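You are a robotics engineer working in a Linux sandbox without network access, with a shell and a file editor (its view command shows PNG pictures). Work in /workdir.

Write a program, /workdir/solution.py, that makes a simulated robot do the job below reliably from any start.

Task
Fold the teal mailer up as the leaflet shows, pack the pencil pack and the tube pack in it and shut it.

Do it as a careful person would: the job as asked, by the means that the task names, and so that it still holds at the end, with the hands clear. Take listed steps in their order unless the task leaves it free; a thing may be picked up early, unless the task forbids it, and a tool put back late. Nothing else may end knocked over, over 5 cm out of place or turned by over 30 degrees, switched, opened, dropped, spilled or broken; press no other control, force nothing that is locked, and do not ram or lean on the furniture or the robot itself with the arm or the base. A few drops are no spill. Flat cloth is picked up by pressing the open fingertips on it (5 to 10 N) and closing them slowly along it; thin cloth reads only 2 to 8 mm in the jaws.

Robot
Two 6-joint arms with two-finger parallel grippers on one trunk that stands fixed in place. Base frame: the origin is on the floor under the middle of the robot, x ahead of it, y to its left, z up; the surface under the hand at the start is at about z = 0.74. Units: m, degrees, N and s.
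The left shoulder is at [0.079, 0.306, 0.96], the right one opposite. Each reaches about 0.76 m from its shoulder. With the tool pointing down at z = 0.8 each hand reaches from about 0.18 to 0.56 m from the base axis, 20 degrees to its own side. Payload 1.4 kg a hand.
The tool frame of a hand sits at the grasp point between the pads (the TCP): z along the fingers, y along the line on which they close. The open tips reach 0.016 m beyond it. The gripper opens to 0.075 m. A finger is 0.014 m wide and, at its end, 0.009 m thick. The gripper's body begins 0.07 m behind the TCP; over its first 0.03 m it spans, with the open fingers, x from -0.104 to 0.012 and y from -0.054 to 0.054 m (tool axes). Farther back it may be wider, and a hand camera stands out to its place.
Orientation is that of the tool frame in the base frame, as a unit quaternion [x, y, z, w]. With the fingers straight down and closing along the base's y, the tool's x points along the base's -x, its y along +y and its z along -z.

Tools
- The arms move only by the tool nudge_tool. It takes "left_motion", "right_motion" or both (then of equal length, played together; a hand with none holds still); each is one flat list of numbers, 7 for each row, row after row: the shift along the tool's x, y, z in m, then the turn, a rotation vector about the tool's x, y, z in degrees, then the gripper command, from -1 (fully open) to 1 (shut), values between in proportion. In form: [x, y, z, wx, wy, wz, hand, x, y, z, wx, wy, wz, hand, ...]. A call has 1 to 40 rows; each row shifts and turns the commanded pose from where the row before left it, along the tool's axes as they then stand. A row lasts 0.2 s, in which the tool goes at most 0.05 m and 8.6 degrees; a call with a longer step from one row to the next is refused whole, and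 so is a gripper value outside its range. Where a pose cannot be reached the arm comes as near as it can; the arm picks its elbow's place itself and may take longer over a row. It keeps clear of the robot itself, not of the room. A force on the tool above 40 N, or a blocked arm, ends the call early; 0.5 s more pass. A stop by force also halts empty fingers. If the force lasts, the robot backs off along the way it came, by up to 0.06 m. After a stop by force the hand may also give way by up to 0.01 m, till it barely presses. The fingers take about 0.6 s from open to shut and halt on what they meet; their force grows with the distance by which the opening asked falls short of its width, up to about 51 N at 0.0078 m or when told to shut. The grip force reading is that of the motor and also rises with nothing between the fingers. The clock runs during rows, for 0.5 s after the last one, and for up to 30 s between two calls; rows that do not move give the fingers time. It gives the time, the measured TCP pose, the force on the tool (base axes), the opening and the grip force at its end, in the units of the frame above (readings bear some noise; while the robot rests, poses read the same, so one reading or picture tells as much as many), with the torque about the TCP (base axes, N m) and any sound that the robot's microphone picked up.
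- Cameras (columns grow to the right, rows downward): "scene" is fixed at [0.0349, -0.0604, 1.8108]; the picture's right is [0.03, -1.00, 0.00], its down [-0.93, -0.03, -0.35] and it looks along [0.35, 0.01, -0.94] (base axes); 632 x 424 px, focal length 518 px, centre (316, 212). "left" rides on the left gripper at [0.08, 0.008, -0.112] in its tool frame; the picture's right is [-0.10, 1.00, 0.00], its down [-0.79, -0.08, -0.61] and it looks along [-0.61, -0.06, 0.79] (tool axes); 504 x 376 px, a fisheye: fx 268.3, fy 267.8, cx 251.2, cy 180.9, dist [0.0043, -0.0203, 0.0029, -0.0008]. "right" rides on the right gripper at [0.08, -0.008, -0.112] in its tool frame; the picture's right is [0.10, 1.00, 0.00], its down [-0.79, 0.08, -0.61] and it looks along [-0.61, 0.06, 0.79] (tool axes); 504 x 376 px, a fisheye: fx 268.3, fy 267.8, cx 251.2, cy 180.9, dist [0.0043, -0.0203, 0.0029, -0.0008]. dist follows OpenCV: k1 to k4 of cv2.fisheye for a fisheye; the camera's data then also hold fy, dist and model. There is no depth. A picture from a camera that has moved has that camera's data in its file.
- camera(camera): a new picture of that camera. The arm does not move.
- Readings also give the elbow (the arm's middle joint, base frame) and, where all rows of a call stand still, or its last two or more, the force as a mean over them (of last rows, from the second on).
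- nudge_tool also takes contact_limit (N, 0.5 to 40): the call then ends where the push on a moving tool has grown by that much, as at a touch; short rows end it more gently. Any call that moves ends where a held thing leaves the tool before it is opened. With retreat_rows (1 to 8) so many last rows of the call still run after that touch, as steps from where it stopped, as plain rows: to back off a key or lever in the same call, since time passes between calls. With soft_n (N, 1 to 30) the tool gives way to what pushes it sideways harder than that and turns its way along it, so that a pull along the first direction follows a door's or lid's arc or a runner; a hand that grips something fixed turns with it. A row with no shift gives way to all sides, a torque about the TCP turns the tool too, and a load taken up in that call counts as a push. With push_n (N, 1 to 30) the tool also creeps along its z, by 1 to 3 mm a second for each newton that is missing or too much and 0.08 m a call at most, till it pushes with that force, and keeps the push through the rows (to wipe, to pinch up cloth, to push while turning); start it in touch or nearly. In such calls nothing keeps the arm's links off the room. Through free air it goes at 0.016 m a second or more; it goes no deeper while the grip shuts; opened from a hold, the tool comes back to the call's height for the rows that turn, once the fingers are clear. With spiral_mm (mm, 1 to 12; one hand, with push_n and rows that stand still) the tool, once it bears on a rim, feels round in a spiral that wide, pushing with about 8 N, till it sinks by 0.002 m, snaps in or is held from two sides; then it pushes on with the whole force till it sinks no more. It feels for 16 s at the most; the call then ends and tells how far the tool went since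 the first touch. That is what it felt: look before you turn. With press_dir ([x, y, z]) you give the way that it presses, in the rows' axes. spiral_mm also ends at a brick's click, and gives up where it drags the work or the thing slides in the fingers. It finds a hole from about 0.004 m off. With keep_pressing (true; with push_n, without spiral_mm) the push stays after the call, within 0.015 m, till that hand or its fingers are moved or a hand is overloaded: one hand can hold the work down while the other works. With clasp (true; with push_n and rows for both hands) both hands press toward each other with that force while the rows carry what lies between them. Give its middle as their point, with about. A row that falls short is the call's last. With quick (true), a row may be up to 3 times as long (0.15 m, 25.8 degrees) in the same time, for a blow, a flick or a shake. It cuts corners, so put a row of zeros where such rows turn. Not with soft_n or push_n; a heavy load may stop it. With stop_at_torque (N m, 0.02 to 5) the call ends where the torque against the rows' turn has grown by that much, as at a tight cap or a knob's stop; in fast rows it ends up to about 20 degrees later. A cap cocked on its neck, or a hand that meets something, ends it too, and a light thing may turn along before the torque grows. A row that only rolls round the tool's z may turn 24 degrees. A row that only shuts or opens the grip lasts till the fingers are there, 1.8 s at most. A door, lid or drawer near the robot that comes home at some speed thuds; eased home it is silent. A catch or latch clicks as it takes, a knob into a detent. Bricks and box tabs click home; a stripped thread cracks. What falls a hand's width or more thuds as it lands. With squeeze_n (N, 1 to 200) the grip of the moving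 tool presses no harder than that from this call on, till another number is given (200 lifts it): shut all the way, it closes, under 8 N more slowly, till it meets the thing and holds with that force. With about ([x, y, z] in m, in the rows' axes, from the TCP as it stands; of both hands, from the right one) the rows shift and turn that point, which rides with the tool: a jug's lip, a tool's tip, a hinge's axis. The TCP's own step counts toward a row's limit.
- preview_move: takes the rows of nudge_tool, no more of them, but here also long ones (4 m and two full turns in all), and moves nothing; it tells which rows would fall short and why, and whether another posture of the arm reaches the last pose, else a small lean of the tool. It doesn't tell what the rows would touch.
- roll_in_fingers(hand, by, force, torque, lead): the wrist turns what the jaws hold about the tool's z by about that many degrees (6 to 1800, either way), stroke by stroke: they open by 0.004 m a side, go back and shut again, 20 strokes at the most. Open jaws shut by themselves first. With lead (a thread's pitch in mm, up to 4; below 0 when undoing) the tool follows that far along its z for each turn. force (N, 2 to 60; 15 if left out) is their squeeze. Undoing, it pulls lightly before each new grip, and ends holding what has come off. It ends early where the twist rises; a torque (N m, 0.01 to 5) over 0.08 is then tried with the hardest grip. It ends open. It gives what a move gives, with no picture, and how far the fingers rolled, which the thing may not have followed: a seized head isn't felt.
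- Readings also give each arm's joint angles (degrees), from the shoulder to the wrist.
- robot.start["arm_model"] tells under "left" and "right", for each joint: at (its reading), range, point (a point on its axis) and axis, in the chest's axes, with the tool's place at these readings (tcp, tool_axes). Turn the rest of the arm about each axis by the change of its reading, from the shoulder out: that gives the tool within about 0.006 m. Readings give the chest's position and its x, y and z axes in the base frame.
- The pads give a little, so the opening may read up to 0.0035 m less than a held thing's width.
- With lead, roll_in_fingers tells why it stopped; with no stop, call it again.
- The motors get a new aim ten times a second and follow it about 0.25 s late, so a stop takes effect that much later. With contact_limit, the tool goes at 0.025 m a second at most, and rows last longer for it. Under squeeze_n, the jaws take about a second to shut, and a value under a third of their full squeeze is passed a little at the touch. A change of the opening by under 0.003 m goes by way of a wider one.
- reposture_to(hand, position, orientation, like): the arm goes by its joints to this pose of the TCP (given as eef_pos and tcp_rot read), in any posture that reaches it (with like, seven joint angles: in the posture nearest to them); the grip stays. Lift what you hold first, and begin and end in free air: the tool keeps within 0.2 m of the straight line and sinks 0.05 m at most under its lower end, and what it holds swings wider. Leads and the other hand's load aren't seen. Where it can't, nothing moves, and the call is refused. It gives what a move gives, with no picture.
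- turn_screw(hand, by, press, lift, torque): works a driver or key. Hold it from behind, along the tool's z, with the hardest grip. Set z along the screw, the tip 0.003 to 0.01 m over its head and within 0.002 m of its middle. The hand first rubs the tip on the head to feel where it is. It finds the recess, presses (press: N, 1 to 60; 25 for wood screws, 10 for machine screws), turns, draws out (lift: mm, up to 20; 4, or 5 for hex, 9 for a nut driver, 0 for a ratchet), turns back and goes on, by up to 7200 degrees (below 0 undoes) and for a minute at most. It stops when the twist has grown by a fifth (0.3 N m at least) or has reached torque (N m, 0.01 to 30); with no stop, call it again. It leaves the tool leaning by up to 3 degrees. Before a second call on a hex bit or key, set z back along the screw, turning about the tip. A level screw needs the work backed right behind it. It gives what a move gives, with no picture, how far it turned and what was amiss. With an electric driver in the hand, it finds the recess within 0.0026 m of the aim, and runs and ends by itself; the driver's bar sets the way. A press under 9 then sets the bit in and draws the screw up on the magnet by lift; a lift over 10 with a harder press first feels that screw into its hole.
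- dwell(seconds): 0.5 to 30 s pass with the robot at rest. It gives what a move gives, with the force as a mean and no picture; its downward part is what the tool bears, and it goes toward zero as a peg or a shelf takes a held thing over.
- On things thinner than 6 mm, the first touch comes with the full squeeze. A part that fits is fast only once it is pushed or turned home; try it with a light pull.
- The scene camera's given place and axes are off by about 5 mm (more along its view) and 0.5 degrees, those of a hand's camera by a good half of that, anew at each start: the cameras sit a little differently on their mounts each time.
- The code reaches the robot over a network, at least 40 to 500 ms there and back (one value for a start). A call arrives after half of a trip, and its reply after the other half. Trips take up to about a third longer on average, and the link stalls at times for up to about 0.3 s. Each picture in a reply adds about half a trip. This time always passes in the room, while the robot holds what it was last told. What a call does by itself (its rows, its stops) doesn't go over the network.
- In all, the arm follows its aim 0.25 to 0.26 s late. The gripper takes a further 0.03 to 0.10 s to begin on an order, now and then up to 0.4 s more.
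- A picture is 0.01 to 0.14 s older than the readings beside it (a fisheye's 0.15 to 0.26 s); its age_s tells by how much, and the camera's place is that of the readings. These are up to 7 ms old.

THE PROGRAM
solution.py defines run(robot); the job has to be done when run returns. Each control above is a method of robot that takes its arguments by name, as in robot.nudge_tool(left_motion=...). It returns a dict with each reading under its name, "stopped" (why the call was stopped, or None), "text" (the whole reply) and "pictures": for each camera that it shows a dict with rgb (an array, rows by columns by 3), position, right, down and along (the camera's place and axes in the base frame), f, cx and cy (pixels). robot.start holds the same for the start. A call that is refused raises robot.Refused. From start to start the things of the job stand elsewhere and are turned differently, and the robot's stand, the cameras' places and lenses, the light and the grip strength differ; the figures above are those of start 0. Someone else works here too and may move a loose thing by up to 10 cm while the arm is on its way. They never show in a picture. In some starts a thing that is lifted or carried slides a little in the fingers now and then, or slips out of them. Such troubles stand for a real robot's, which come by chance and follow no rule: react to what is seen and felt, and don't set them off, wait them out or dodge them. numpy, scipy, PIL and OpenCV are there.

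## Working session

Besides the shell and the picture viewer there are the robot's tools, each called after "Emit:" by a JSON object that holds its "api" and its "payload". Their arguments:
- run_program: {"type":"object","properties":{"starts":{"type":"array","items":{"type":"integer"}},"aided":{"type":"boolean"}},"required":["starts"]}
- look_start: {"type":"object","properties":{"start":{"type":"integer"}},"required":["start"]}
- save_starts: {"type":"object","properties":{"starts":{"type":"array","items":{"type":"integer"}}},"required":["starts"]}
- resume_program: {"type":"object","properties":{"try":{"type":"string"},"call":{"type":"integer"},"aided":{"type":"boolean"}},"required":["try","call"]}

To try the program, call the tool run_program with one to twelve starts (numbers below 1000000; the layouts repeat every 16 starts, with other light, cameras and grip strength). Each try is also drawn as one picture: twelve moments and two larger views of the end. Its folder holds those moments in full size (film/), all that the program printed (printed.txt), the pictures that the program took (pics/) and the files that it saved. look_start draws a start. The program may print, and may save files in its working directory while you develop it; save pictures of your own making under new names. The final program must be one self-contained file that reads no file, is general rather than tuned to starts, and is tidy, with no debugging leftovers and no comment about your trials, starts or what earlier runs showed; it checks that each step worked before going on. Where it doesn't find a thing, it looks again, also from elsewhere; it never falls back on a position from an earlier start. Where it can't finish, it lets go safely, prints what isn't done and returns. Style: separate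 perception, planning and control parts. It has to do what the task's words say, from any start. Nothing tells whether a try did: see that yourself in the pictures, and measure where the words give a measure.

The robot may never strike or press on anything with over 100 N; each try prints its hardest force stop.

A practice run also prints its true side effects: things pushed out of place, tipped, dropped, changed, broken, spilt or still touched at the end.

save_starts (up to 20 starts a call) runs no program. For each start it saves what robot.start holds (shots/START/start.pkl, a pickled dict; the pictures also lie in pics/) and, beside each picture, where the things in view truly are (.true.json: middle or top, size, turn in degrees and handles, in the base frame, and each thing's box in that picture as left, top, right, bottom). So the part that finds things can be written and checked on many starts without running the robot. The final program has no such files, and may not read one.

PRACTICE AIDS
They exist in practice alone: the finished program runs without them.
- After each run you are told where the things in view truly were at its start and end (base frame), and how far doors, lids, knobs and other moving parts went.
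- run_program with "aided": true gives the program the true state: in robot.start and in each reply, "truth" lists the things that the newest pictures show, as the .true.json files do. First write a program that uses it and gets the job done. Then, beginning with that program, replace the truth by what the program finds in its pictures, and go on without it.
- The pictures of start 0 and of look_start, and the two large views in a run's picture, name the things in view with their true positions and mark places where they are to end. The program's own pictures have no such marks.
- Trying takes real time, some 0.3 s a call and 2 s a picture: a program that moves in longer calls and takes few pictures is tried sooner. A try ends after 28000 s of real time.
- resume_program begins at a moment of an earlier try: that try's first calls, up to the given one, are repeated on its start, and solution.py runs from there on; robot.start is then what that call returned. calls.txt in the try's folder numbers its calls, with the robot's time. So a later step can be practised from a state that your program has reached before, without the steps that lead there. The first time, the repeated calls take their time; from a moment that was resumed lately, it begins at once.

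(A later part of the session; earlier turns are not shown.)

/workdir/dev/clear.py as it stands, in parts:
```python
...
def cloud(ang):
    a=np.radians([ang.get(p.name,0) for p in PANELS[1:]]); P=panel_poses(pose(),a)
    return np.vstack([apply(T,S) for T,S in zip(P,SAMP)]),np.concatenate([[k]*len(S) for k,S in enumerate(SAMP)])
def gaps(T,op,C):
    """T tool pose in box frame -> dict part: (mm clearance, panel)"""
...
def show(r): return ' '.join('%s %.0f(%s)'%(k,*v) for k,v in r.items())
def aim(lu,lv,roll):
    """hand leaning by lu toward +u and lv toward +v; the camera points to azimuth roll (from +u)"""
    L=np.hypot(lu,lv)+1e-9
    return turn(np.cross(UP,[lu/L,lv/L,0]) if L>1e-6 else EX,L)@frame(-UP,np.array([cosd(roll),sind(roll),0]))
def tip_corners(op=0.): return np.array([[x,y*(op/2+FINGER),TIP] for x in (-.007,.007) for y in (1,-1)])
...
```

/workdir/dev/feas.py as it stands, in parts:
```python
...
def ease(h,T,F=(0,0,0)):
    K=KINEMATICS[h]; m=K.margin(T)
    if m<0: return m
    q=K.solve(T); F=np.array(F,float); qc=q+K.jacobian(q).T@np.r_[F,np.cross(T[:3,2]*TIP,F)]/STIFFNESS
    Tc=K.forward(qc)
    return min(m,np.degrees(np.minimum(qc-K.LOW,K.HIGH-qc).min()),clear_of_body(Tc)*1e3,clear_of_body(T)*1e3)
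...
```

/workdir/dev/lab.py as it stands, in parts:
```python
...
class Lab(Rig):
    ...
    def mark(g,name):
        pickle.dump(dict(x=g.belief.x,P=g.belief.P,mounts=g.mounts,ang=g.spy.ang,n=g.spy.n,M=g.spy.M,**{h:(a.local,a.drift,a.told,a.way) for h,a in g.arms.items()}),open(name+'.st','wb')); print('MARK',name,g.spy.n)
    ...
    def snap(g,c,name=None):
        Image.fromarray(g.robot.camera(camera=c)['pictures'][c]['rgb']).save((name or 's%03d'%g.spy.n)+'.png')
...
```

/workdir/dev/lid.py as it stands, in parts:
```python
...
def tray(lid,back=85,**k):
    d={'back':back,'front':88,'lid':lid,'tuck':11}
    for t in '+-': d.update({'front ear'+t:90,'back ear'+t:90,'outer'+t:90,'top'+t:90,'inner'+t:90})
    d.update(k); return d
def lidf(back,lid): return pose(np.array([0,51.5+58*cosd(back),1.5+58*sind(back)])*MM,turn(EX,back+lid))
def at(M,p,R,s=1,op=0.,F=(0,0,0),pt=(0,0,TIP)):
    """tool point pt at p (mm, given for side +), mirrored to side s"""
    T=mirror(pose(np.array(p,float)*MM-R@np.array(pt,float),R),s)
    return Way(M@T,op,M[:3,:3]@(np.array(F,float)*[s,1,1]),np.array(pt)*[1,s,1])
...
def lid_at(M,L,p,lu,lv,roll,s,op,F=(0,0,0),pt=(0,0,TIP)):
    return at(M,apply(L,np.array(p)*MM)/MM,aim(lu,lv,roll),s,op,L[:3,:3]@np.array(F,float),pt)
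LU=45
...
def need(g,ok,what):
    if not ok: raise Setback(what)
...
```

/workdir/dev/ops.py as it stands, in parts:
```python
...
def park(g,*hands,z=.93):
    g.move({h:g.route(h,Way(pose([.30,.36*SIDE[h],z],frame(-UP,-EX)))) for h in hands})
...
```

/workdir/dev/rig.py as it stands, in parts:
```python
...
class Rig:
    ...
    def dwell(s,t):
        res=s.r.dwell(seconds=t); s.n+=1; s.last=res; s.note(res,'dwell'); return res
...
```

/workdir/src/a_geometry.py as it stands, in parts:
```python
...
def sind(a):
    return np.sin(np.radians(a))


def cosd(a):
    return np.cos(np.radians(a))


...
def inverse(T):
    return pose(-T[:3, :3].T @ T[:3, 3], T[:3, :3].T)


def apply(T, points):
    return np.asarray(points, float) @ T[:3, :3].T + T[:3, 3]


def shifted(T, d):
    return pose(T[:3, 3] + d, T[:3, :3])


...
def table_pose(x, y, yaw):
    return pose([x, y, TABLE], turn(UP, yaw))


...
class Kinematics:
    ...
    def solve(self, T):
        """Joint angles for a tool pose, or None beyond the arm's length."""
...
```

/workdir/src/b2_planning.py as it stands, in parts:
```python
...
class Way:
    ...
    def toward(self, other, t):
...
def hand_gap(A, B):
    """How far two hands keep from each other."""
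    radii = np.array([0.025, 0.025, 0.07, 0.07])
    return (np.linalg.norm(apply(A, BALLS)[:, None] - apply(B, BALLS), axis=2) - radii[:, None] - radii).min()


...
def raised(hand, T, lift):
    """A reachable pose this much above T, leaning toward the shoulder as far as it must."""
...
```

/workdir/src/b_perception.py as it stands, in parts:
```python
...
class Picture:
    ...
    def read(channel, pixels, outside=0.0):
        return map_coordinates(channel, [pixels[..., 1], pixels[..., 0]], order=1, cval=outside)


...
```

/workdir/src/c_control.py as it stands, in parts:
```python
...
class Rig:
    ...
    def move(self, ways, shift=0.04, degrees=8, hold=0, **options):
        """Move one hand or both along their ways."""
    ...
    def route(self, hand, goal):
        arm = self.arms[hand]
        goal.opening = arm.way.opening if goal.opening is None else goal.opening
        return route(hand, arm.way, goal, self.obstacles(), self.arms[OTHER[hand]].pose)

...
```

```bash
cd /workdir; cat >> dev/lid.py <<'EOF'
def raise_keys(M,b,l,s):
    L=lidf(b,l); U=lidf(b,90-b); rear=lambda F,p,o,op: lid_at(M,F,p,*o,s,op,pt=(0,-op/2,TIP))
    return [lid_at(M,L,(42,72,-7),60,5,-42,s,.075),rear(L,(52,70,-12),(57,4,-34),.07),rear(lidf(b,-25),(52,60,-5),(51,2,-18),.06),rear(U,(50,55,-2),(LU,0,0),.04),lid_at(M,U,(50,55,0),LU,0,0,s,0)]
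def raise_lid(g,h,s,only):
    M=g.M; b=g.spy.ang['back']; K=raise_keys(M,b,g.spy.ang['lid'],s); U=lidf(90,0)
    g.move({h:g.route(h,Way(shifted(K[0].T,-K[0].T[:3,2]*.11),.075))}); g.move({h:K[0]},shift=.015); g.st('astride',h[0],only)
    K=raise_keys(M,89,g.spy.ang['lid']-(89-b),s)
    g.move({h:K[1:4]},shift=.010,degrees=5); g.st('raised',h[0],only)
    g.move({h:K[4]},hold=3)
    g.move({h:lid_at(M,lidf(89,1),(50,55,0),LU,0,0,s,0,(0,-7,0))}); g.st('clamped',h[0],only)
def hold_front(g,h,s,u=38,w=22):
    M=g.M; R=aim(20,0,0)
    g.move({h:g.route(h,at(M,(u,-52,100),R,s,.03))+[at(M,(u,-52,w),R,s,.03)]},shift=.025); g.move({h:at(M,(u,-52,w),R,s,0)},hold=3,squeeze_n=200)
    g.move({h:at(M,(u,-52,w),R,s,0,(0,0,-8))}); g.st('hold',h[0],())
def let_go(g,h,op=.03,back=.08):
    T=g.arms[h].pose; g.move({h:[Way(T,0),Way(T,op),Way(T,op),Way(T,op),Way(shifted(T,-T[:3,2]*back),op)]},shift=.02,squeeze_n=200)
def wing_key(M,U,s,th,rho=35,a=58,push=1.,behind=13):
    u,n=77+rho*cosd(th)+1.5*sind(th),rho*sind(th)-1.5*cosd(th)
    pad=n-8*np.clip((105-th)/30,0,1); rear=min(pad,-behind)
    F=push*1.7*(.4*max(th,0)+12)/rho*np.array([-sind(th),0,cosd(th)])*(th>0)
    return lid_at(M,U,(u+5,a-5,(pad+rear)/2),LU,0,0,s,(pad-rear)*MM,F)
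def roll_wing(g,h,s,only):
    M=g.M; U=lidf(g.spy.ang['back'],g.spy.ang['lid'])
    k=wing_key(M,U,s,-20); g.move({h:g.route(h,Way(shifted(k.T,-k.T[:3,2]*.06),0))+[k]},shift=.02); g.st('behind',h[0],only)
    g.move({h:[wing_key(M,U,s,t) for t in (5,25,45,65)]},shift=.008); g.st('w65',h[0],only)
    g.move({h:[wing_key(M,U,s,t) for t in (85,105,125)]},shift=.008); g.st('w125','lr',only)
    g.move({h:[wing_key(M,U,s,140,behind=10),lid_at(M,U,(52,53,1.5),LU,0,0,s,0)]},shift=.008,hold=3); g.st('flat',h[0],only)
    need(g,g.spy.ang['wing'+'+-'[s<0]]>150,'wing')
    g.move({h:lid_at(M,U,(52,53,1.5),LU,0,0,s,0,(0,-7,0))})
def leave_wing(g,h,s,only):
    M=g.M; U=lidf(g.spy.ang['back'],g.spy.ang['lid'])
    g.move({h:[lid_at(M,U,(52,53,1.5),LU,0,0,s,0)]+[wing_key(M,U,s,t,push=0) for t in (140,120,95,75)]+[Way(shifted(wing_key(M,U,s,75).T,M[:3,:3]@[s*.05,0,.04]))]},shift=.012,squeeze_n=200); g.st('left',h[0],only)
EOF
cat > solution.py <<'EOF'
import sys; sys.path.insert(0,'/workdir/dev')
from lid import *
def job(g):
    only=('lid','wing','tuck'); g.st('start',''); need(g,not g.spy.tilt and abs(g.M[1,3])<.03,'replay')
    hold_front(g,'left',-1); raise_lid(g,'right',1,only); g.mark('raised')
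    let_go(g,'left')
    roll_wing(g,'left',-1,only); g.mark('wing1')
    let_go(g,'right',.024,.11); g.st('unclamped','lr',only)
    roll_wing(g,'right',1,only); leave_wing(g,'right',1,only); g.mark('wing2'); g.snap('scene')
def run(robot): lab(robot,job,'/workdir/runs/062_start11/packed.st')
EOF
python - <<'EOF'
import sys; sys.path.insert(0,'/workdir/dev')
from lid import *
M=table_pose(.405,.005,-92); K=raise_keys(M,87,-50,1); H=at(M,(38,-52,22),aim(20,0,0),-1,.03); print(ease('left',H.T,-UP*8),show(gaps(inverse(M)@H.T,.03,cloud(tray(3,87)))))
for A,B in zip(K,K[1:]):
    for t in (0,.5):
        w=A.toward(B,t); T=inverse(M)@w.T
        print(f0(apply(T,[0,0,TIP])*1e3),'op%.0f'%(w.opening*1e3),round(ease('right',w.T)),round(hand_gap(w.T,H.T)*1e3),[round(min(v[0] for v in gaps(T,w.opening,cloud(tray(l,87))).values())) for l in range(-50,11,6)])
EOF
```

```text
61.888089939623754 tip 12(front) finger 12(front) body 32(top-) cam 60(top-)
[42 116 97] op75 29 94 [12, 12, 5, -8, -12, -12, -8, -2, 6, 13, 19]
[42 103 104] op73 31 80 [5, 11, 10, 7, -5, -11, -13, -11, -5, 2, 9]
[42 89 110] op70 33 67 [-9, -1, 6, 11, 10, -2, -10, -11, -11, -7, 0]
[44 74 114] op65 37 54 [-1, -6, -10, -2, 5, 12, 6, -6, -10, -12, -11]
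[47 59 118] op60 40 42 [9, 4, -1, -3, -11, -3, 5, 12, 1, -11, -10]
[48 47 116] op50 44 34 [15, 11, 7, 4, 3, -4, -10, -1, 8, 5, -9]
[50 37 114] op40 48 27 [19, 17, 15, 13, 12, 7, 2, -9, -8, 1, 6]
[50 46 114] op20 48 34 [19, 17, 15, 13, 12, 8, 3, -8, -9, 0, -10]
```

Emit:
{"api": "resume_program", "payload": {"try": "062_start11", "call": 157, "aided": true}}

```text
start 11: the program ran to its end; ended at 382 s after 13 calls; force stops 0; side effects: mailer lid is still touched; mailer flap is still touched; mailer right dust is still touched; picture: runs/063_start11/film.png
truly, at the start (base frame, m): teal mailer middle [0.42, -0.096, 0.741], turned -115.0 degrees; pencil pack middle [0.562, 0.269, 0.748], turned -137.0 degrees; teal mailer inside top [0.424, -0.098, 0.743], turned -115.0 degrees; tube pack middle [0.618, -0.369, 0.748], turned 166.0 degrees; teal mailer right inner wall middle [0.343, -0.26, 0.741], turned to -0.0 degrees (shut 90.0, open 0.0); teal mailer right wall top middle [0.356, -0.232, 0.741], turned to -0.0 degrees (shut 90.0, open 0.0); teal mailer right outer wall middle [0.37, -0.202, 0.741], turned to -0.0 degrees (shut 90.0, open 0.0); teal mailer right back ear middle [0.446, -0.227, 0.741], turned to 0.0 degrees (shut 90.0, open 0.0); teal mailer right front ear middle [0.303, -0.159, 0.741], turned to -0.0 degrees (shut 90.0, open 0.0); teal mailer right lid wing middle [0.523, -0.253, 0.741], turned to 0.0 degrees (shut 90.0, open 0.0)
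truly, at the end (base frame, m): teal mailer middle [0.408, -0.004, 0.742], turned -94.0 degrees; pencil pack middle [0.408, 0.009, 0.769], turned 86.0 degrees; teal mailer inside top [0.412, -0.005, 0.743], turned -94.0 degrees; tube pack middle [0.406, -0.006, 0.752], turned -94.0 degrees; teal mailer left lid wing middle [0.466, 0.09, 0.85], turned to 1.2 degrees (shut 90.0, open 0.0); teal mailer right lid wing middle [0.453, -0.106, 0.85], turned to 0.3 degrees (shut 90.0, open 0.0); teal mailer lid middle [0.46, -0.008, 0.85], turned to -2.7 degrees (shut 90.0, open 0.0); teal mailer right wall top middle [0.403, -0.089, 0.8], turned to 74.0 degrees (shut 90.0, open 0.0); teal mailer tuck flap middle [0.461, -0.008, 0.925], turned to 2.0 degrees (shut 90.0, open 0.0); teal mailer right back ear middle [0.431, -0.091, 0.769], turned to 89.5 degrees (shut 90.0, open 0.0); teal mailer left wall top middle [0.414, 0.081, 0.801], turned to 74.2 degrees (shut 90.0, open 0.0); teal mailer right inner wall middle [0.403, -0.086, 0.773], turned to 105.0 degrees (shut 90.0, open 0.0); teal mailer right outer wall middle [0.403, -0.093, 0.771], turned to 89.7 degrees (shut 90.0, open 0.0); teal mailer back wall middle [0.459, -0.008, 0.771], turned to 91.3 degrees (shut 90.0, open 0.0); teal mailer left inner wall middle [0.414, 0.077, 0.773], turned to 104.9 degrees (shut 90.0, open 0.0); teal mailer left outer wall middle [0.414, 0.084, 0.771], turned to 89.7 degrees (shut 90.0, open 0.0)
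truly, parts that move: teal mailer right inner wall turns from 90 (shut) to 0 (open) degrees: -0 at the start, -0 to 111.2 on the way, 105 at the end; teal mailer right wall top turns from 90 (shut) to 0 (open) degrees: -0 at the start, -0 to 88.3 on the way, 74 at the end; teal mailer right outer wall turns from 90 (shut) to 0 (open) degrees: -0 at the start, -0 to 90.4 on the way, 89.7 at the end; teal mailer right back ear turns from 90 (shut) to 0 (open) degrees: 0 at the start, -42.1 to 158.8 on the way, 89.5 at the end; teal mailer right front ear turns from 90 (shut) to 0 (open) degrees: -0 at the start, -0.2 to 171.5 on the way, 89.4 at the end; teal mailer right lid wing turns from 90 (shut) to 0 (open) degrees: 0 at the start, 0 to 2.2 on the way, 0.3 at the end; teal mailer left outer wall turns from 90 (shut) to 0 (open) degrees: 89.2 at the start, 89.2 to 90.4 on the way, 89.7 at the end; teal mailer left inner wall turns from 90 (shut) to 0 (open) degrees: 103.3 at the start, 103.3 to 112.5 on the way, 104.9 at the end
157 start t349 [406 5 -92] back=83 back ear+=89* back ear-=89 front=87 front ear+=89 front ear-=89 inner+=106 inner-=104 lid=-46 outer+=90 outer-=90 top+=74 top-=75 tuck=11*
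160 hold t355 [406 5 -93]  |L[-38 -53 20] e[-1 -0 -2] F[0 1 11] w2 g51
162 astride t361 [406 5 -93] lid=-46 tuck=11 wing+=1 wing-=0* |R[41 119 97] e[-1 -1 -0] F[-0 -1 1] w75 g0
163 raised t364 [406 5 -93]tilt1 lid=-9 tuck=12 wing+=2 wing-=0* |R[51 60 113] e[1 6 -1] F[2 2 0] w40 g1
165 clamped t366 [406 5 -93] lid=-1 tuck=2 wing+=0 wing-=0* |R[53 50 109] e[3 -2 -6] F[1 -1 6] w2 g51
MARK raised 165
167 behind t376 [406 5 -93] lid=-1 tuck=2 wing+=0 wing-=0 |L[-113 88 109] e[1 1 0] F[0 1 1] w0 g36
168 w65 t378 [404 4 -92] lid=-2 tuck=1 wing+=1 wing-=12 |L[-102 75 112] e[-4 10 0] F[-4 4 -1] w35 g0
169 w125 t381 [407 -2 -93] lid=-2 tuck=2 wing+=1 wing-=14 |L[-100 80 116] e[-30 23 3] F[-10 -2 2] w42 g0 |R[52 49 109] e[9 -2 -6] F[6 -1 9] w2 g51
170 flat t382 [408 -4 -94] lid=-3 tuck=2 wing+=0 wing-=1 |L[-85 72 115] e[-24 11 3] F[-8 -1 3] w0 g35
SETBACK wing
170 end t382 [408 -4 -94] back=91 back ear+=90 back ear-=90 front=90* front ear+=89* front ear-=90* inner+=105 inner-=105 lid=-3 outer+=90 outer-=90* top+=74 top-=74 tuck=2 |L[-85 72 115] e[-24 11 3] F[-8 -1 3] w0 g35 |R[53 50 109] e[12 -0 -6] F[5 -2 9] w2 g51
```

```bash
cd /workdir; python - <<'EOF'
s=open('dev/lid.py').read()
i=s.rindex('def roll_wing'); s=s[:i]+s[i:].replace("U=lidf(g.spy.ang['back'],g.spy.ang['lid'])","U=lidf(91,g.spy.ang['lid'])").replace("[wing_key(M,U,s,t) for t in (5,25,45,65)]","[wing_key(M,U,s,t,r) for t,r in ((5,34),(25,36),(45,39),(65,39))]")
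open('dev/lid.py','w').write(s)
EOF
cat > solution.py <<'EOF'
import sys; sys.path.insert(0,'/workdir/dev')
from lid import *
def job(g):
    only=('lid','wing','tuck'); g.st('start',''); need(g,not g.spy.tilt and abs(g.M[1,3])<.03,'replay')
    let_go(g,'left')
    roll_wing(g,'left',-1,only); g.mark('wing1')
    let_go(g,'right',.024,.11); g.st('unclamped','lr',only)
    roll_wing(g,'right',1,only); leave_wing(g,'right',1,only); g.mark('wing2'); g.snap('scene')
def run(robot): lab(robot,job,'/workdir/runs/063_start11/raised.st')
EOF
```

```text
(no output)
```

Emit:
{"api": "resume_program", "payload": {"try": "063_start11", "call": 165, "aided": true}}

```text
start 11: the program ran to its end; ended at 399 s after 14 calls; force stops 0; side effects: mailer lid is still touched; mailer flap is still touched; mailer left dust is still touched; picture: runs/064_start11/film.png
truly, at the start (base frame, m): teal mailer middle [0.42, -0.096, 0.741], turned -115.0 degrees; pencil pack middle [0.562, 0.269, 0.748], turned -137.0 degrees; teal mailer inside top [0.424, -0.098, 0.743], turned -115.0 degrees; tube pack middle [0.618, -0.369, 0.748], turned 166.0 degrees; teal mailer right inner wall middle [0.343, -0.26, 0.741], turned to -0.0 degrees (shut 90.0, open 0.0); teal mailer right wall top middle [0.356, -0.232, 0.741], turned to -0.0 degrees (shut 90.0, open 0.0); teal mailer right outer wall middle [0.37, -0.202, 0.741], turned to -0.0 degrees (shut 90.0, open 0.0); teal mailer right back ear middle [0.446, -0.227, 0.741], turned to 0.0 degrees (shut 90.0, open 0.0); teal mailer right front ear middle [0.303, -0.159, 0.741], turned to -0.0 degrees (shut 90.0, open 0.0); teal mailer right lid wing middle [0.523, -0.253, 0.741], turned to 0.0 degrees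 (shut 90.0, open 0.0)
truly, at the end (base frame, m): teal mailer middle [0.409, 0.003, 0.741], turned -92.0 degrees; pencil pack middle [0.407, 0.016, 0.768], turned 88.0 degrees; teal mailer inside top [0.413, 0.003, 0.743], turned -92.0 degrees; tube pack middle [0.406, 0.0, 0.751], turned -92.0 degrees; teal mailer left lid wing middle [0.457, 0.058, 0.85], turned to 172.0 degrees (shut 90.0, open 0.0); teal mailer lid middle [0.459, 0.001, 0.849], turned to -0.9 degrees (shut 90.0, open 0.0); teal mailer left wall top middle [0.411, 0.088, 0.8], turned to 74.2 degrees (shut 90.0, open 0.0); teal mailer right lid wing middle [0.435, -0.072, 0.85], turned to 97.2 degrees (shut 90.0, open 0.0); teal mailer tuck flap middle [0.456, 0.001, 0.925], turned to 3.8 degrees (shut 90.0, open 0.0); teal mailer left back ear middle [0.44, 0.087, 0.769], turned to 89.5 degrees (shut 90.0, open 0.0); teal mailer left inner wall middle [0.411, 0.084, 0.773], turned to 104.9 degrees (shut 90.0, open 0.0); teal mailer left outer wall middle [0.411, 0.091, 0.771], turned to 89.7 degrees (shut 90.0, open 0.0); teal mailer back wall middle [0.46, 0.001, 0.771], turned to 91.3 degrees (shut 90.0, open 0.0); teal mailer left front ear middle [0.378, 0.089, 0.772], turned to 89.5 degrees (shut 90.0, open 0.0); teal mailer right wall top middle [0.406, -0.082, 0.8], turned to 74.0 degrees (shut 90.0, open 0.0); teal mailer right outer wall middle [0.406, -0.085, 0.771], turned to 89.7 degrees (shut 90.0, open 0.0)
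truly, parts that move: teal mailer right inner wall turns from 90 (shut) to 0 (open) degrees: -0 at the start, -0 to 105.5 on the way, 105 at the end; teal mailer right wall top turns from 90 (shut) to 0 (open) degrees: -0 at the start, -0 to 74 on the way, 74 at the end; teal mailer right outer wall turns from 90 (shut) to 0 (open) degrees: -0 at the start, -0 to 89.8 on the way, 89.7 at the end; teal mailer right back ear turns from 90 (shut) to 0 (open) degrees: 0 at the start, 0 to 0 on the way, 0 at the end; teal mailer right front ear turns from 90 (shut) to 0 (open) degrees: -0 at the start, -0 to -0 on the way, -0 at the end; teal mailer right lid wing turns from 90 (shut) to 0 (open) degrees: 0 at the start, 0 to 172 on the way, 97.2 at the end; teal mailer left wall top turns from 90 (shut) to 0 (open) degrees: 74.9 at the start, 74.2 to 74.9 on the way, 74.2 at the end; teal mailer front wall turns from 90 (shut) to 0 (open) degrees: 86.7 at the start, 81.9 to 91.3 on the way, 81.9 at the end
165 start t366 [406 5 -93] back=83* back ear+=90* back ear-=90 front=90 front ear+=90* front ear-=90 inner+=105 inner-=105 lid=-2 outer+=90 outer-=90 top+=74 top-=74 tuck=2
167 behind t375 [406 5 -93] lid=-2 tuck=2 wing+=0 wing-=0 |L[-114 73 113] e[0 1 1] F[-1 2 1] w0 g35
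168 w65 t376 [403 4 -91] lid=-2 tuck=1 wing+=1 wing-=58 |L[-101 55 111] e[-1 4 -2] F[-2 4 -0] w39 g0
169 w125 t379 [405 5 -92] lid=-2 tuck=2 wing+=0 wing-=137 |L[-60 54 114] e[2 8 1] F[-2 -1 -1] w42 g0 |R[54 49 109] e[3 -3 -6] F[1 0 8] w2 g51
170 flat t381 [405 4 -92] lid=-1 tuck=1 wing+=1 wing-=172 |L[-54 49 113] e[-2 -2 1] F[-2 -1 1] w4 g51
MARK wing1 171
172 unclamped t385 [405 3 -92] lid=-2 tuck=4 wing+=1 wing-=172 |L[-56 48 111] e[-3 -3 -1] F[-2 -2 9] w4 g51 |R[128 49 186] e[-1 -1 -2] F[1 -0 -1] w24 g0
173 behind t388 [405 3 -91] lid=-2 tuck=4 wing+=1 wing-=172 |R[114 71 111] e[-2 0 -1] F[1 -0 1] w0 g37
174 w65 t390 [404 3 -92] lid=-2 tuck=4 wing+=64 wing-=172 |R[101 54 112] e[2 8 -1] F[1 3 0] w40 g0
175 w125 t393 [405 3 -91] lid=-2 tuck=4 wing+=137 wing-=172 |L[-55 49 111] e[-2 -4 -1] F[-2 0 8] w3 g51 |R[57 50 116] e[-7 8 4] F[1 -3 1] w43 g0
176 flat t394 [408 3 -92] lid=-0 tuck=3 wing+=172 wing-=172 |R[53 46 116] e[1 -1 3] F[4 -1 1] w4 g51
178 left t399 [409 3 -92] lid=-1 tuck=4 wing+=97 wing-=172 |R[141 43 150] e[-1 1 -2] F[-0 -1 -1] w39 g0
MARK wing2 178
```

```bash
cd /workdir
cat >> dev/lid.py <<'EOF'
def Dv(a): return np.array([0,cosd(a),sind(a)])
def tuck_key(M,phi,t,lv,s=1,push=1.,r=38,u=-12,lu=28,back=90,lid_torque=None,off=0):
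    """closed tip on the tuck's outer face; phi: lid from upright"""
    HL=np.array([u,51.5,1.5])+58*Dv(back); HT=HL+99.5*Dv(90+phi); a=90+phi+t; n=Dv(a-90); R=aim(lu,lv,0)
    c=(tip_corners()-[0,0,TIP])@R.T/MM; k=(c@n).argmin(); p=HT+r*Dv(a)+n*(1.5+off-c[k]@n); P=p+c[k]
    tt=2.7*(.4*max(t,0)+12); tl=3*(.4*phi+12)*(phi>0) if lid_torque is None else lid_torque
    if t<80: F=-n*tt/r*(t>0)
    else:
        A=np.array([[-(P-H)[2],(P-H)[1]] for H in (HT,HL)]); F=np.r_[0,np.linalg.solve(A,[tt,tl])]
    return at(M,p,R,s,0,F*push)
def stop_key(M,s,v=63,w=46,u=42,F=0): return at(M,(u,v,w),aim(42,16,10),s,0,(0,-F,0))
def sweep_tuck(g,h,s,only):
    M=g.M; k=tuck_key(M,0,-15,8,s); g.move({h:g.route(h,Way(shifted(k.T,UP*.035),0))+[k]},shift=.02); g.st('behind',h[0],only)
    g.move({h:[tuck_key(M,0,t,lv,s) for t,lv in ((5,8),(25,6),(45,3),(65,0),(85,-3),(100,-6),(112,-8))]},shift=.008); g.st('swept','lr',only)
def steer(g,h,s,only):
    o=OTHER[h]; leave_wing(g,o,-s,only); M=g.M
    g.move({o:g.route(o,stop_key(M,-s,80,60,70))+[stop_key(M,-s,70),stop_key(M,-s,F=1)]},shift=.02); g.st('stop','lr',only); g.mark('stop')
    for keys in (((10,114,-10),(20,115,-12),(30,116,-14)),((40,117,-17),(50,118,-20)),((56,118,-21),(62,118,-22)),((69,112,-22),)):
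        g.move({h:[tuck_key(M,*k,s) for k in keys],o:stop_key(M,-s,F=4*sind(keys[-1][0]))},shift=.008); g.st('steer %d'%keys[-1][0],'lr',only)
    g.mark('in')
    g.move({h:[tuck_key(M,69,104,-22,s,0),tuck_key(M,69,104,-22,s,0,off=12),at(M,(0,-60,125),aim(20,-15,0),s)],o:stop_key(M,-s)},shift=.012); g.st('released','lr',only)
    g.move({h:[at(M,(0,-30,112),aim(20,-10,0),s),at(M,(0,-34,80),aim(20,-10,0),s,F=(0,0,-3)),at(M,(0,-36,63),aim(20,-10,0),s,F=(0,0,-5))]},shift=.008); g.st('pressed','lr',only)
    g.move({h:at(M,(0,-36,130),aim(20,-10,0),s),o:[stop_key(M,-s,80),stop_key(M,-s,90,110,110)]},shift=.02); g.st('off','',only)
EOF
cat > solution.py <<'EOF'
import sys; sys.path.insert(0,'/workdir/dev')
from lid import *
def job(g):
    only=('lid','wing','tuck'); g.st('start',''); need(g,not g.spy.tilt and abs(g.M[1,3])<.03,'replay')
    sweep_tuck(g,'right',1,only); g.mark('swept'); steer(g,'right',1,only)
    park(g,'left','right'); g.robot.dwell(seconds=5); g.snap('scene'); g.st('end','')
def run(robot): lab(robot,job,'/workdir/runs/064_start11/wing2.st')
EOF
python - <<'EOF'
import sys; sys.path.insert(0,'/workdir/dev')
from lid import *
M=table_pose(.409,.003,-92); H=lid_at(M,lidf(91,-1),(52,53,1.5),LU,0,0,-1,0,(0,-7,0)); S=stop_key(M,-1,F=3)
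W={'wing+':97,'wing-':97}
print(ease('left',S.T,S.force),ease('left',stop_key(M,-1,80,60,70).T),show(gaps(inverse(M)@S.T,0,cloud(tray(0,90,**W)))))
for phi,t,lv in ((0,-15,8),(0,25,6),(0,65,0),(0,112,-8),(20,115,-12),(40,117,-17),(56,118,-21),(62,118,-22),(69,112,-22)):
    k=tuck_key(M,phi,t,lv); print(phi,t,f0(apply(inverse(M)@k.T,[0,0,TIP])*1e3),(M[:3,:3].T@k.force).round(1),round(ease('right',k.T,k.force)),round(hand_gap(k.T,(S if phi else H).T)*1e3),show(gaps(inverse(M)@k.T,0,cloud(tray(phi,90,tuck=max(t,4),**W)))))
EOF
```

```text
21.380446493176315 15.28943619337976 tip 2(back) finger 0(lid) body -16(lid) cam 37(wing-)
0 -15 [-12 71 193] [0. 0. 0.] -90 -13 tip 10(tuck) finger 11(tuck) body 44(tuck) cam 70(tuck)
0 25 [-12 44 198] [-0.  -1.4 -0.7] 4 -15 tip 4(tuck) finger 5(tuck) body 48(tuck) cam 76(tuck)
0 65 [-12 20 182] [-0.  -1.1 -2.4] 27 -22 tip 3(tuck) finger 5(tuck) body 53(tuck) cam 80(tuck)
0 112 [-12 14 151] [-0.   1.5 -4.7] 48 -31 tip 3(tuck) finger 6(tuck) body 49(lid) cam 69(lid)
20 115 [-12 -15 132] [-0.   2.5 -4.1] 60 29 tip 3(tuck) finger 6(tuck) body 41(tuck) cam 60(lid)
40 117 [-12 -36 104] [ 0.   3.5 -3. ] 63 41 tip 2(tuck) finger 5(tuck) body 34(lid) cam 52(lid)
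56 118 [-12 -44 78] [ 0.  4. -2.] 56 47 tip 1(tuck) finger 3(tuck) body 29(tuck) cam 46(lid)
62 118 [-12 -46 68] [-0.   4.1 -1.6] 54 49 tip 0(tuck) finger 3(tuck) body 28(lid) cam 44(lid)
69 112 [-12 -50 57] [-0.   4.  -1.1] 53 52 tip -4(front) finger -1(front) body 27(lid) cam 44(lid)
```

```bash
cd /workdir; cat > tmp/t.py <<'EOF'
import sys; sys.path.insert(0,'/workdir/dev')
from lid import *
import itertools
M=table_pose(.409,.003,-92); W={'wing+':97,'wing-':97}; C=cloud(tray(10,90,tuck=112,**W)); res=[]
Rk=[tuck_key(M,p,115,lv,u=-2,lu=45).T for p,lv in ((12,-10),(40,-17),(66,-22))]
for lu,lv,roll,u in itertools.product((35,45,55,62),(10,18,26),(0,20,40,-20,-160,180,160),(30,42,55)):
    R=aim(lu,lv,roll); c=(tip_corners()-[0,0,TIP])@R.T/MM; S=at(M,(u,53-c[:,1].min(),46),R,-1,0,(0,-3,0)); e=ease('left',S.T,S.force)
    if e<8: continue
    r=gaps(inverse(M)@S.T,0,C); hg=min(hand_gap(S.T,k) for k in Rk)*1e3
    res.append((min(r['body'][0],r['cam'][0],hg,e,20+r['finger'][0]*3)-u*.1,lu,lv,roll,u,e,hg,show(r)))
for r in sorted(res,reverse=True)[:6]: print('%.0f lu %d lv %d roll %d u %d ease %.0f hg %.0f %s'%r)
for LUU in (45,52):
  H=lid_at(M,lidf(91,-1),(52,53,1.5),LUU,0,0,-1,0,(0,-7,0))
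  for lu,u in ((45,-2),(50,0),(45,10)):
    print(LUU,lu,u,[(round(ease('right',k.T,k.force)),round(hand_gap(k.T,H.T)*1e3)) for k in [tuck_key(M,*q,u=u,lu=lu) for q in ((0,-15,4),(0,25,4),(0,65,0),(0,112,-8),(66,115,-22))]])
EOF
python tmp/t.py
```

```text
16 lu 45 lv 10 roll -160 u 55 ease 35 hg 66 tip 1(back) finger 0(lid) body 26(table) cam 24(lid)
14 lu 45 lv 18 roll -160 u 42 ease 18 hg 69 tip 3(back) finger 3(back) body 20(lid) cam 22(lid)
11 lu 45 lv 18 roll -160 u 55 ease 17 hg 79 tip 2(back) finger 3(back) body 24(table) cam 31(lid)
11 lu 45 lv 10 roll -160 u 42 ease 37 hg 56 tip 1(back) finger 0(lid) body 18(lid) cam 15(lid)
11 lu 45 lv 18 roll 180 u 42 ease 23 hg 76 tip 2(back) finger 0(outer-) body 15(lid) cam 30(lid)
10 lu 45 lv 18 roll 180 u 55 ease 21 hg 81 tip 2(back) finger 1(outer-) body 16(table) cam 33(lid)
45 45 -2 [(31, 5), (34, 2), (47, 9), (57, 4), (37, 58)]
45 50 0 [(38, 8), (41, 4), (46, 12), (52, 14), (33, 67)]
45 45 10 [(31, 17), (34, 13), (47, 20), (56, 15), (35, 66)]
52 45 -2 [(31, 17), (34, 14), (47, 20), (57, 18), (37, 65)]
52 50 0 [(38, 19), (41, 16), (46, 22), (52, 27), (33, 74)]
52 45 10 [(31, 28), (34, 26), (47, 31), (56, 28), (35, 74)]
```

```bash
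cd /workdir; ls; ls dev src; wc -l dev/*.py src/*.py; cat solution.py
```

```text
dev
pics
runs
shots
solution.py
src
start0
tmp
dev:
__pycache__
armfit.py
cam.py
clear.py
feas.py
flatfit.py
flex.py
kin.py
kin0.py
lab.py
lid.py
mont.py
mountfit.py
ops.py
ops2.py
ortho.py
rig.py
rig2.py
rig3.py
viz.py

src:
__pycache__
a_geometry.py
b2_planning.py
b_perception.py
c_control.py
    37 dev/armfit.py
    33 dev/cam.py
   166 dev/clear.py
    26 dev/feas.py
    35 dev/flatfit.py
    10 dev/flex.py
    53 dev/kin.py
    20 dev/kin0.py
    73 dev/lab.py
   135 dev/lid.py
    13 dev/mont.py
    55 dev/mountfit.py
   105 dev/ops.py
    82 dev/ops2.py
    24 dev/ortho.py
    80 dev/rig.py
    35 dev/rig2.py
   143 dev/rig3.py
    21 dev/viz.py
   240 src/a_geometry.py
   165 src/b2_planning.py
   343 src/b_perception.py
   123 src/c_control.py
  2017 total
import sys; sys.path.insert(0,'/workdir/dev')
from lid import *
def job(g):
    only=('lid','wing','tuck'); g.st('start',''); need(g,not g.spy.tilt and abs(g.M[1,3])<.03,'replay')
    sweep_tuck(g,'right',1,only); g.mark('swept'); steer(g,'right',1,only)
    park(g,'left','right'); g.robot.dwell(seconds=5); g.snap('scene'); g.st('end','')
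def run(robot): lab(robot,job,'/workdir/runs/064_start11/wing2.st')
```

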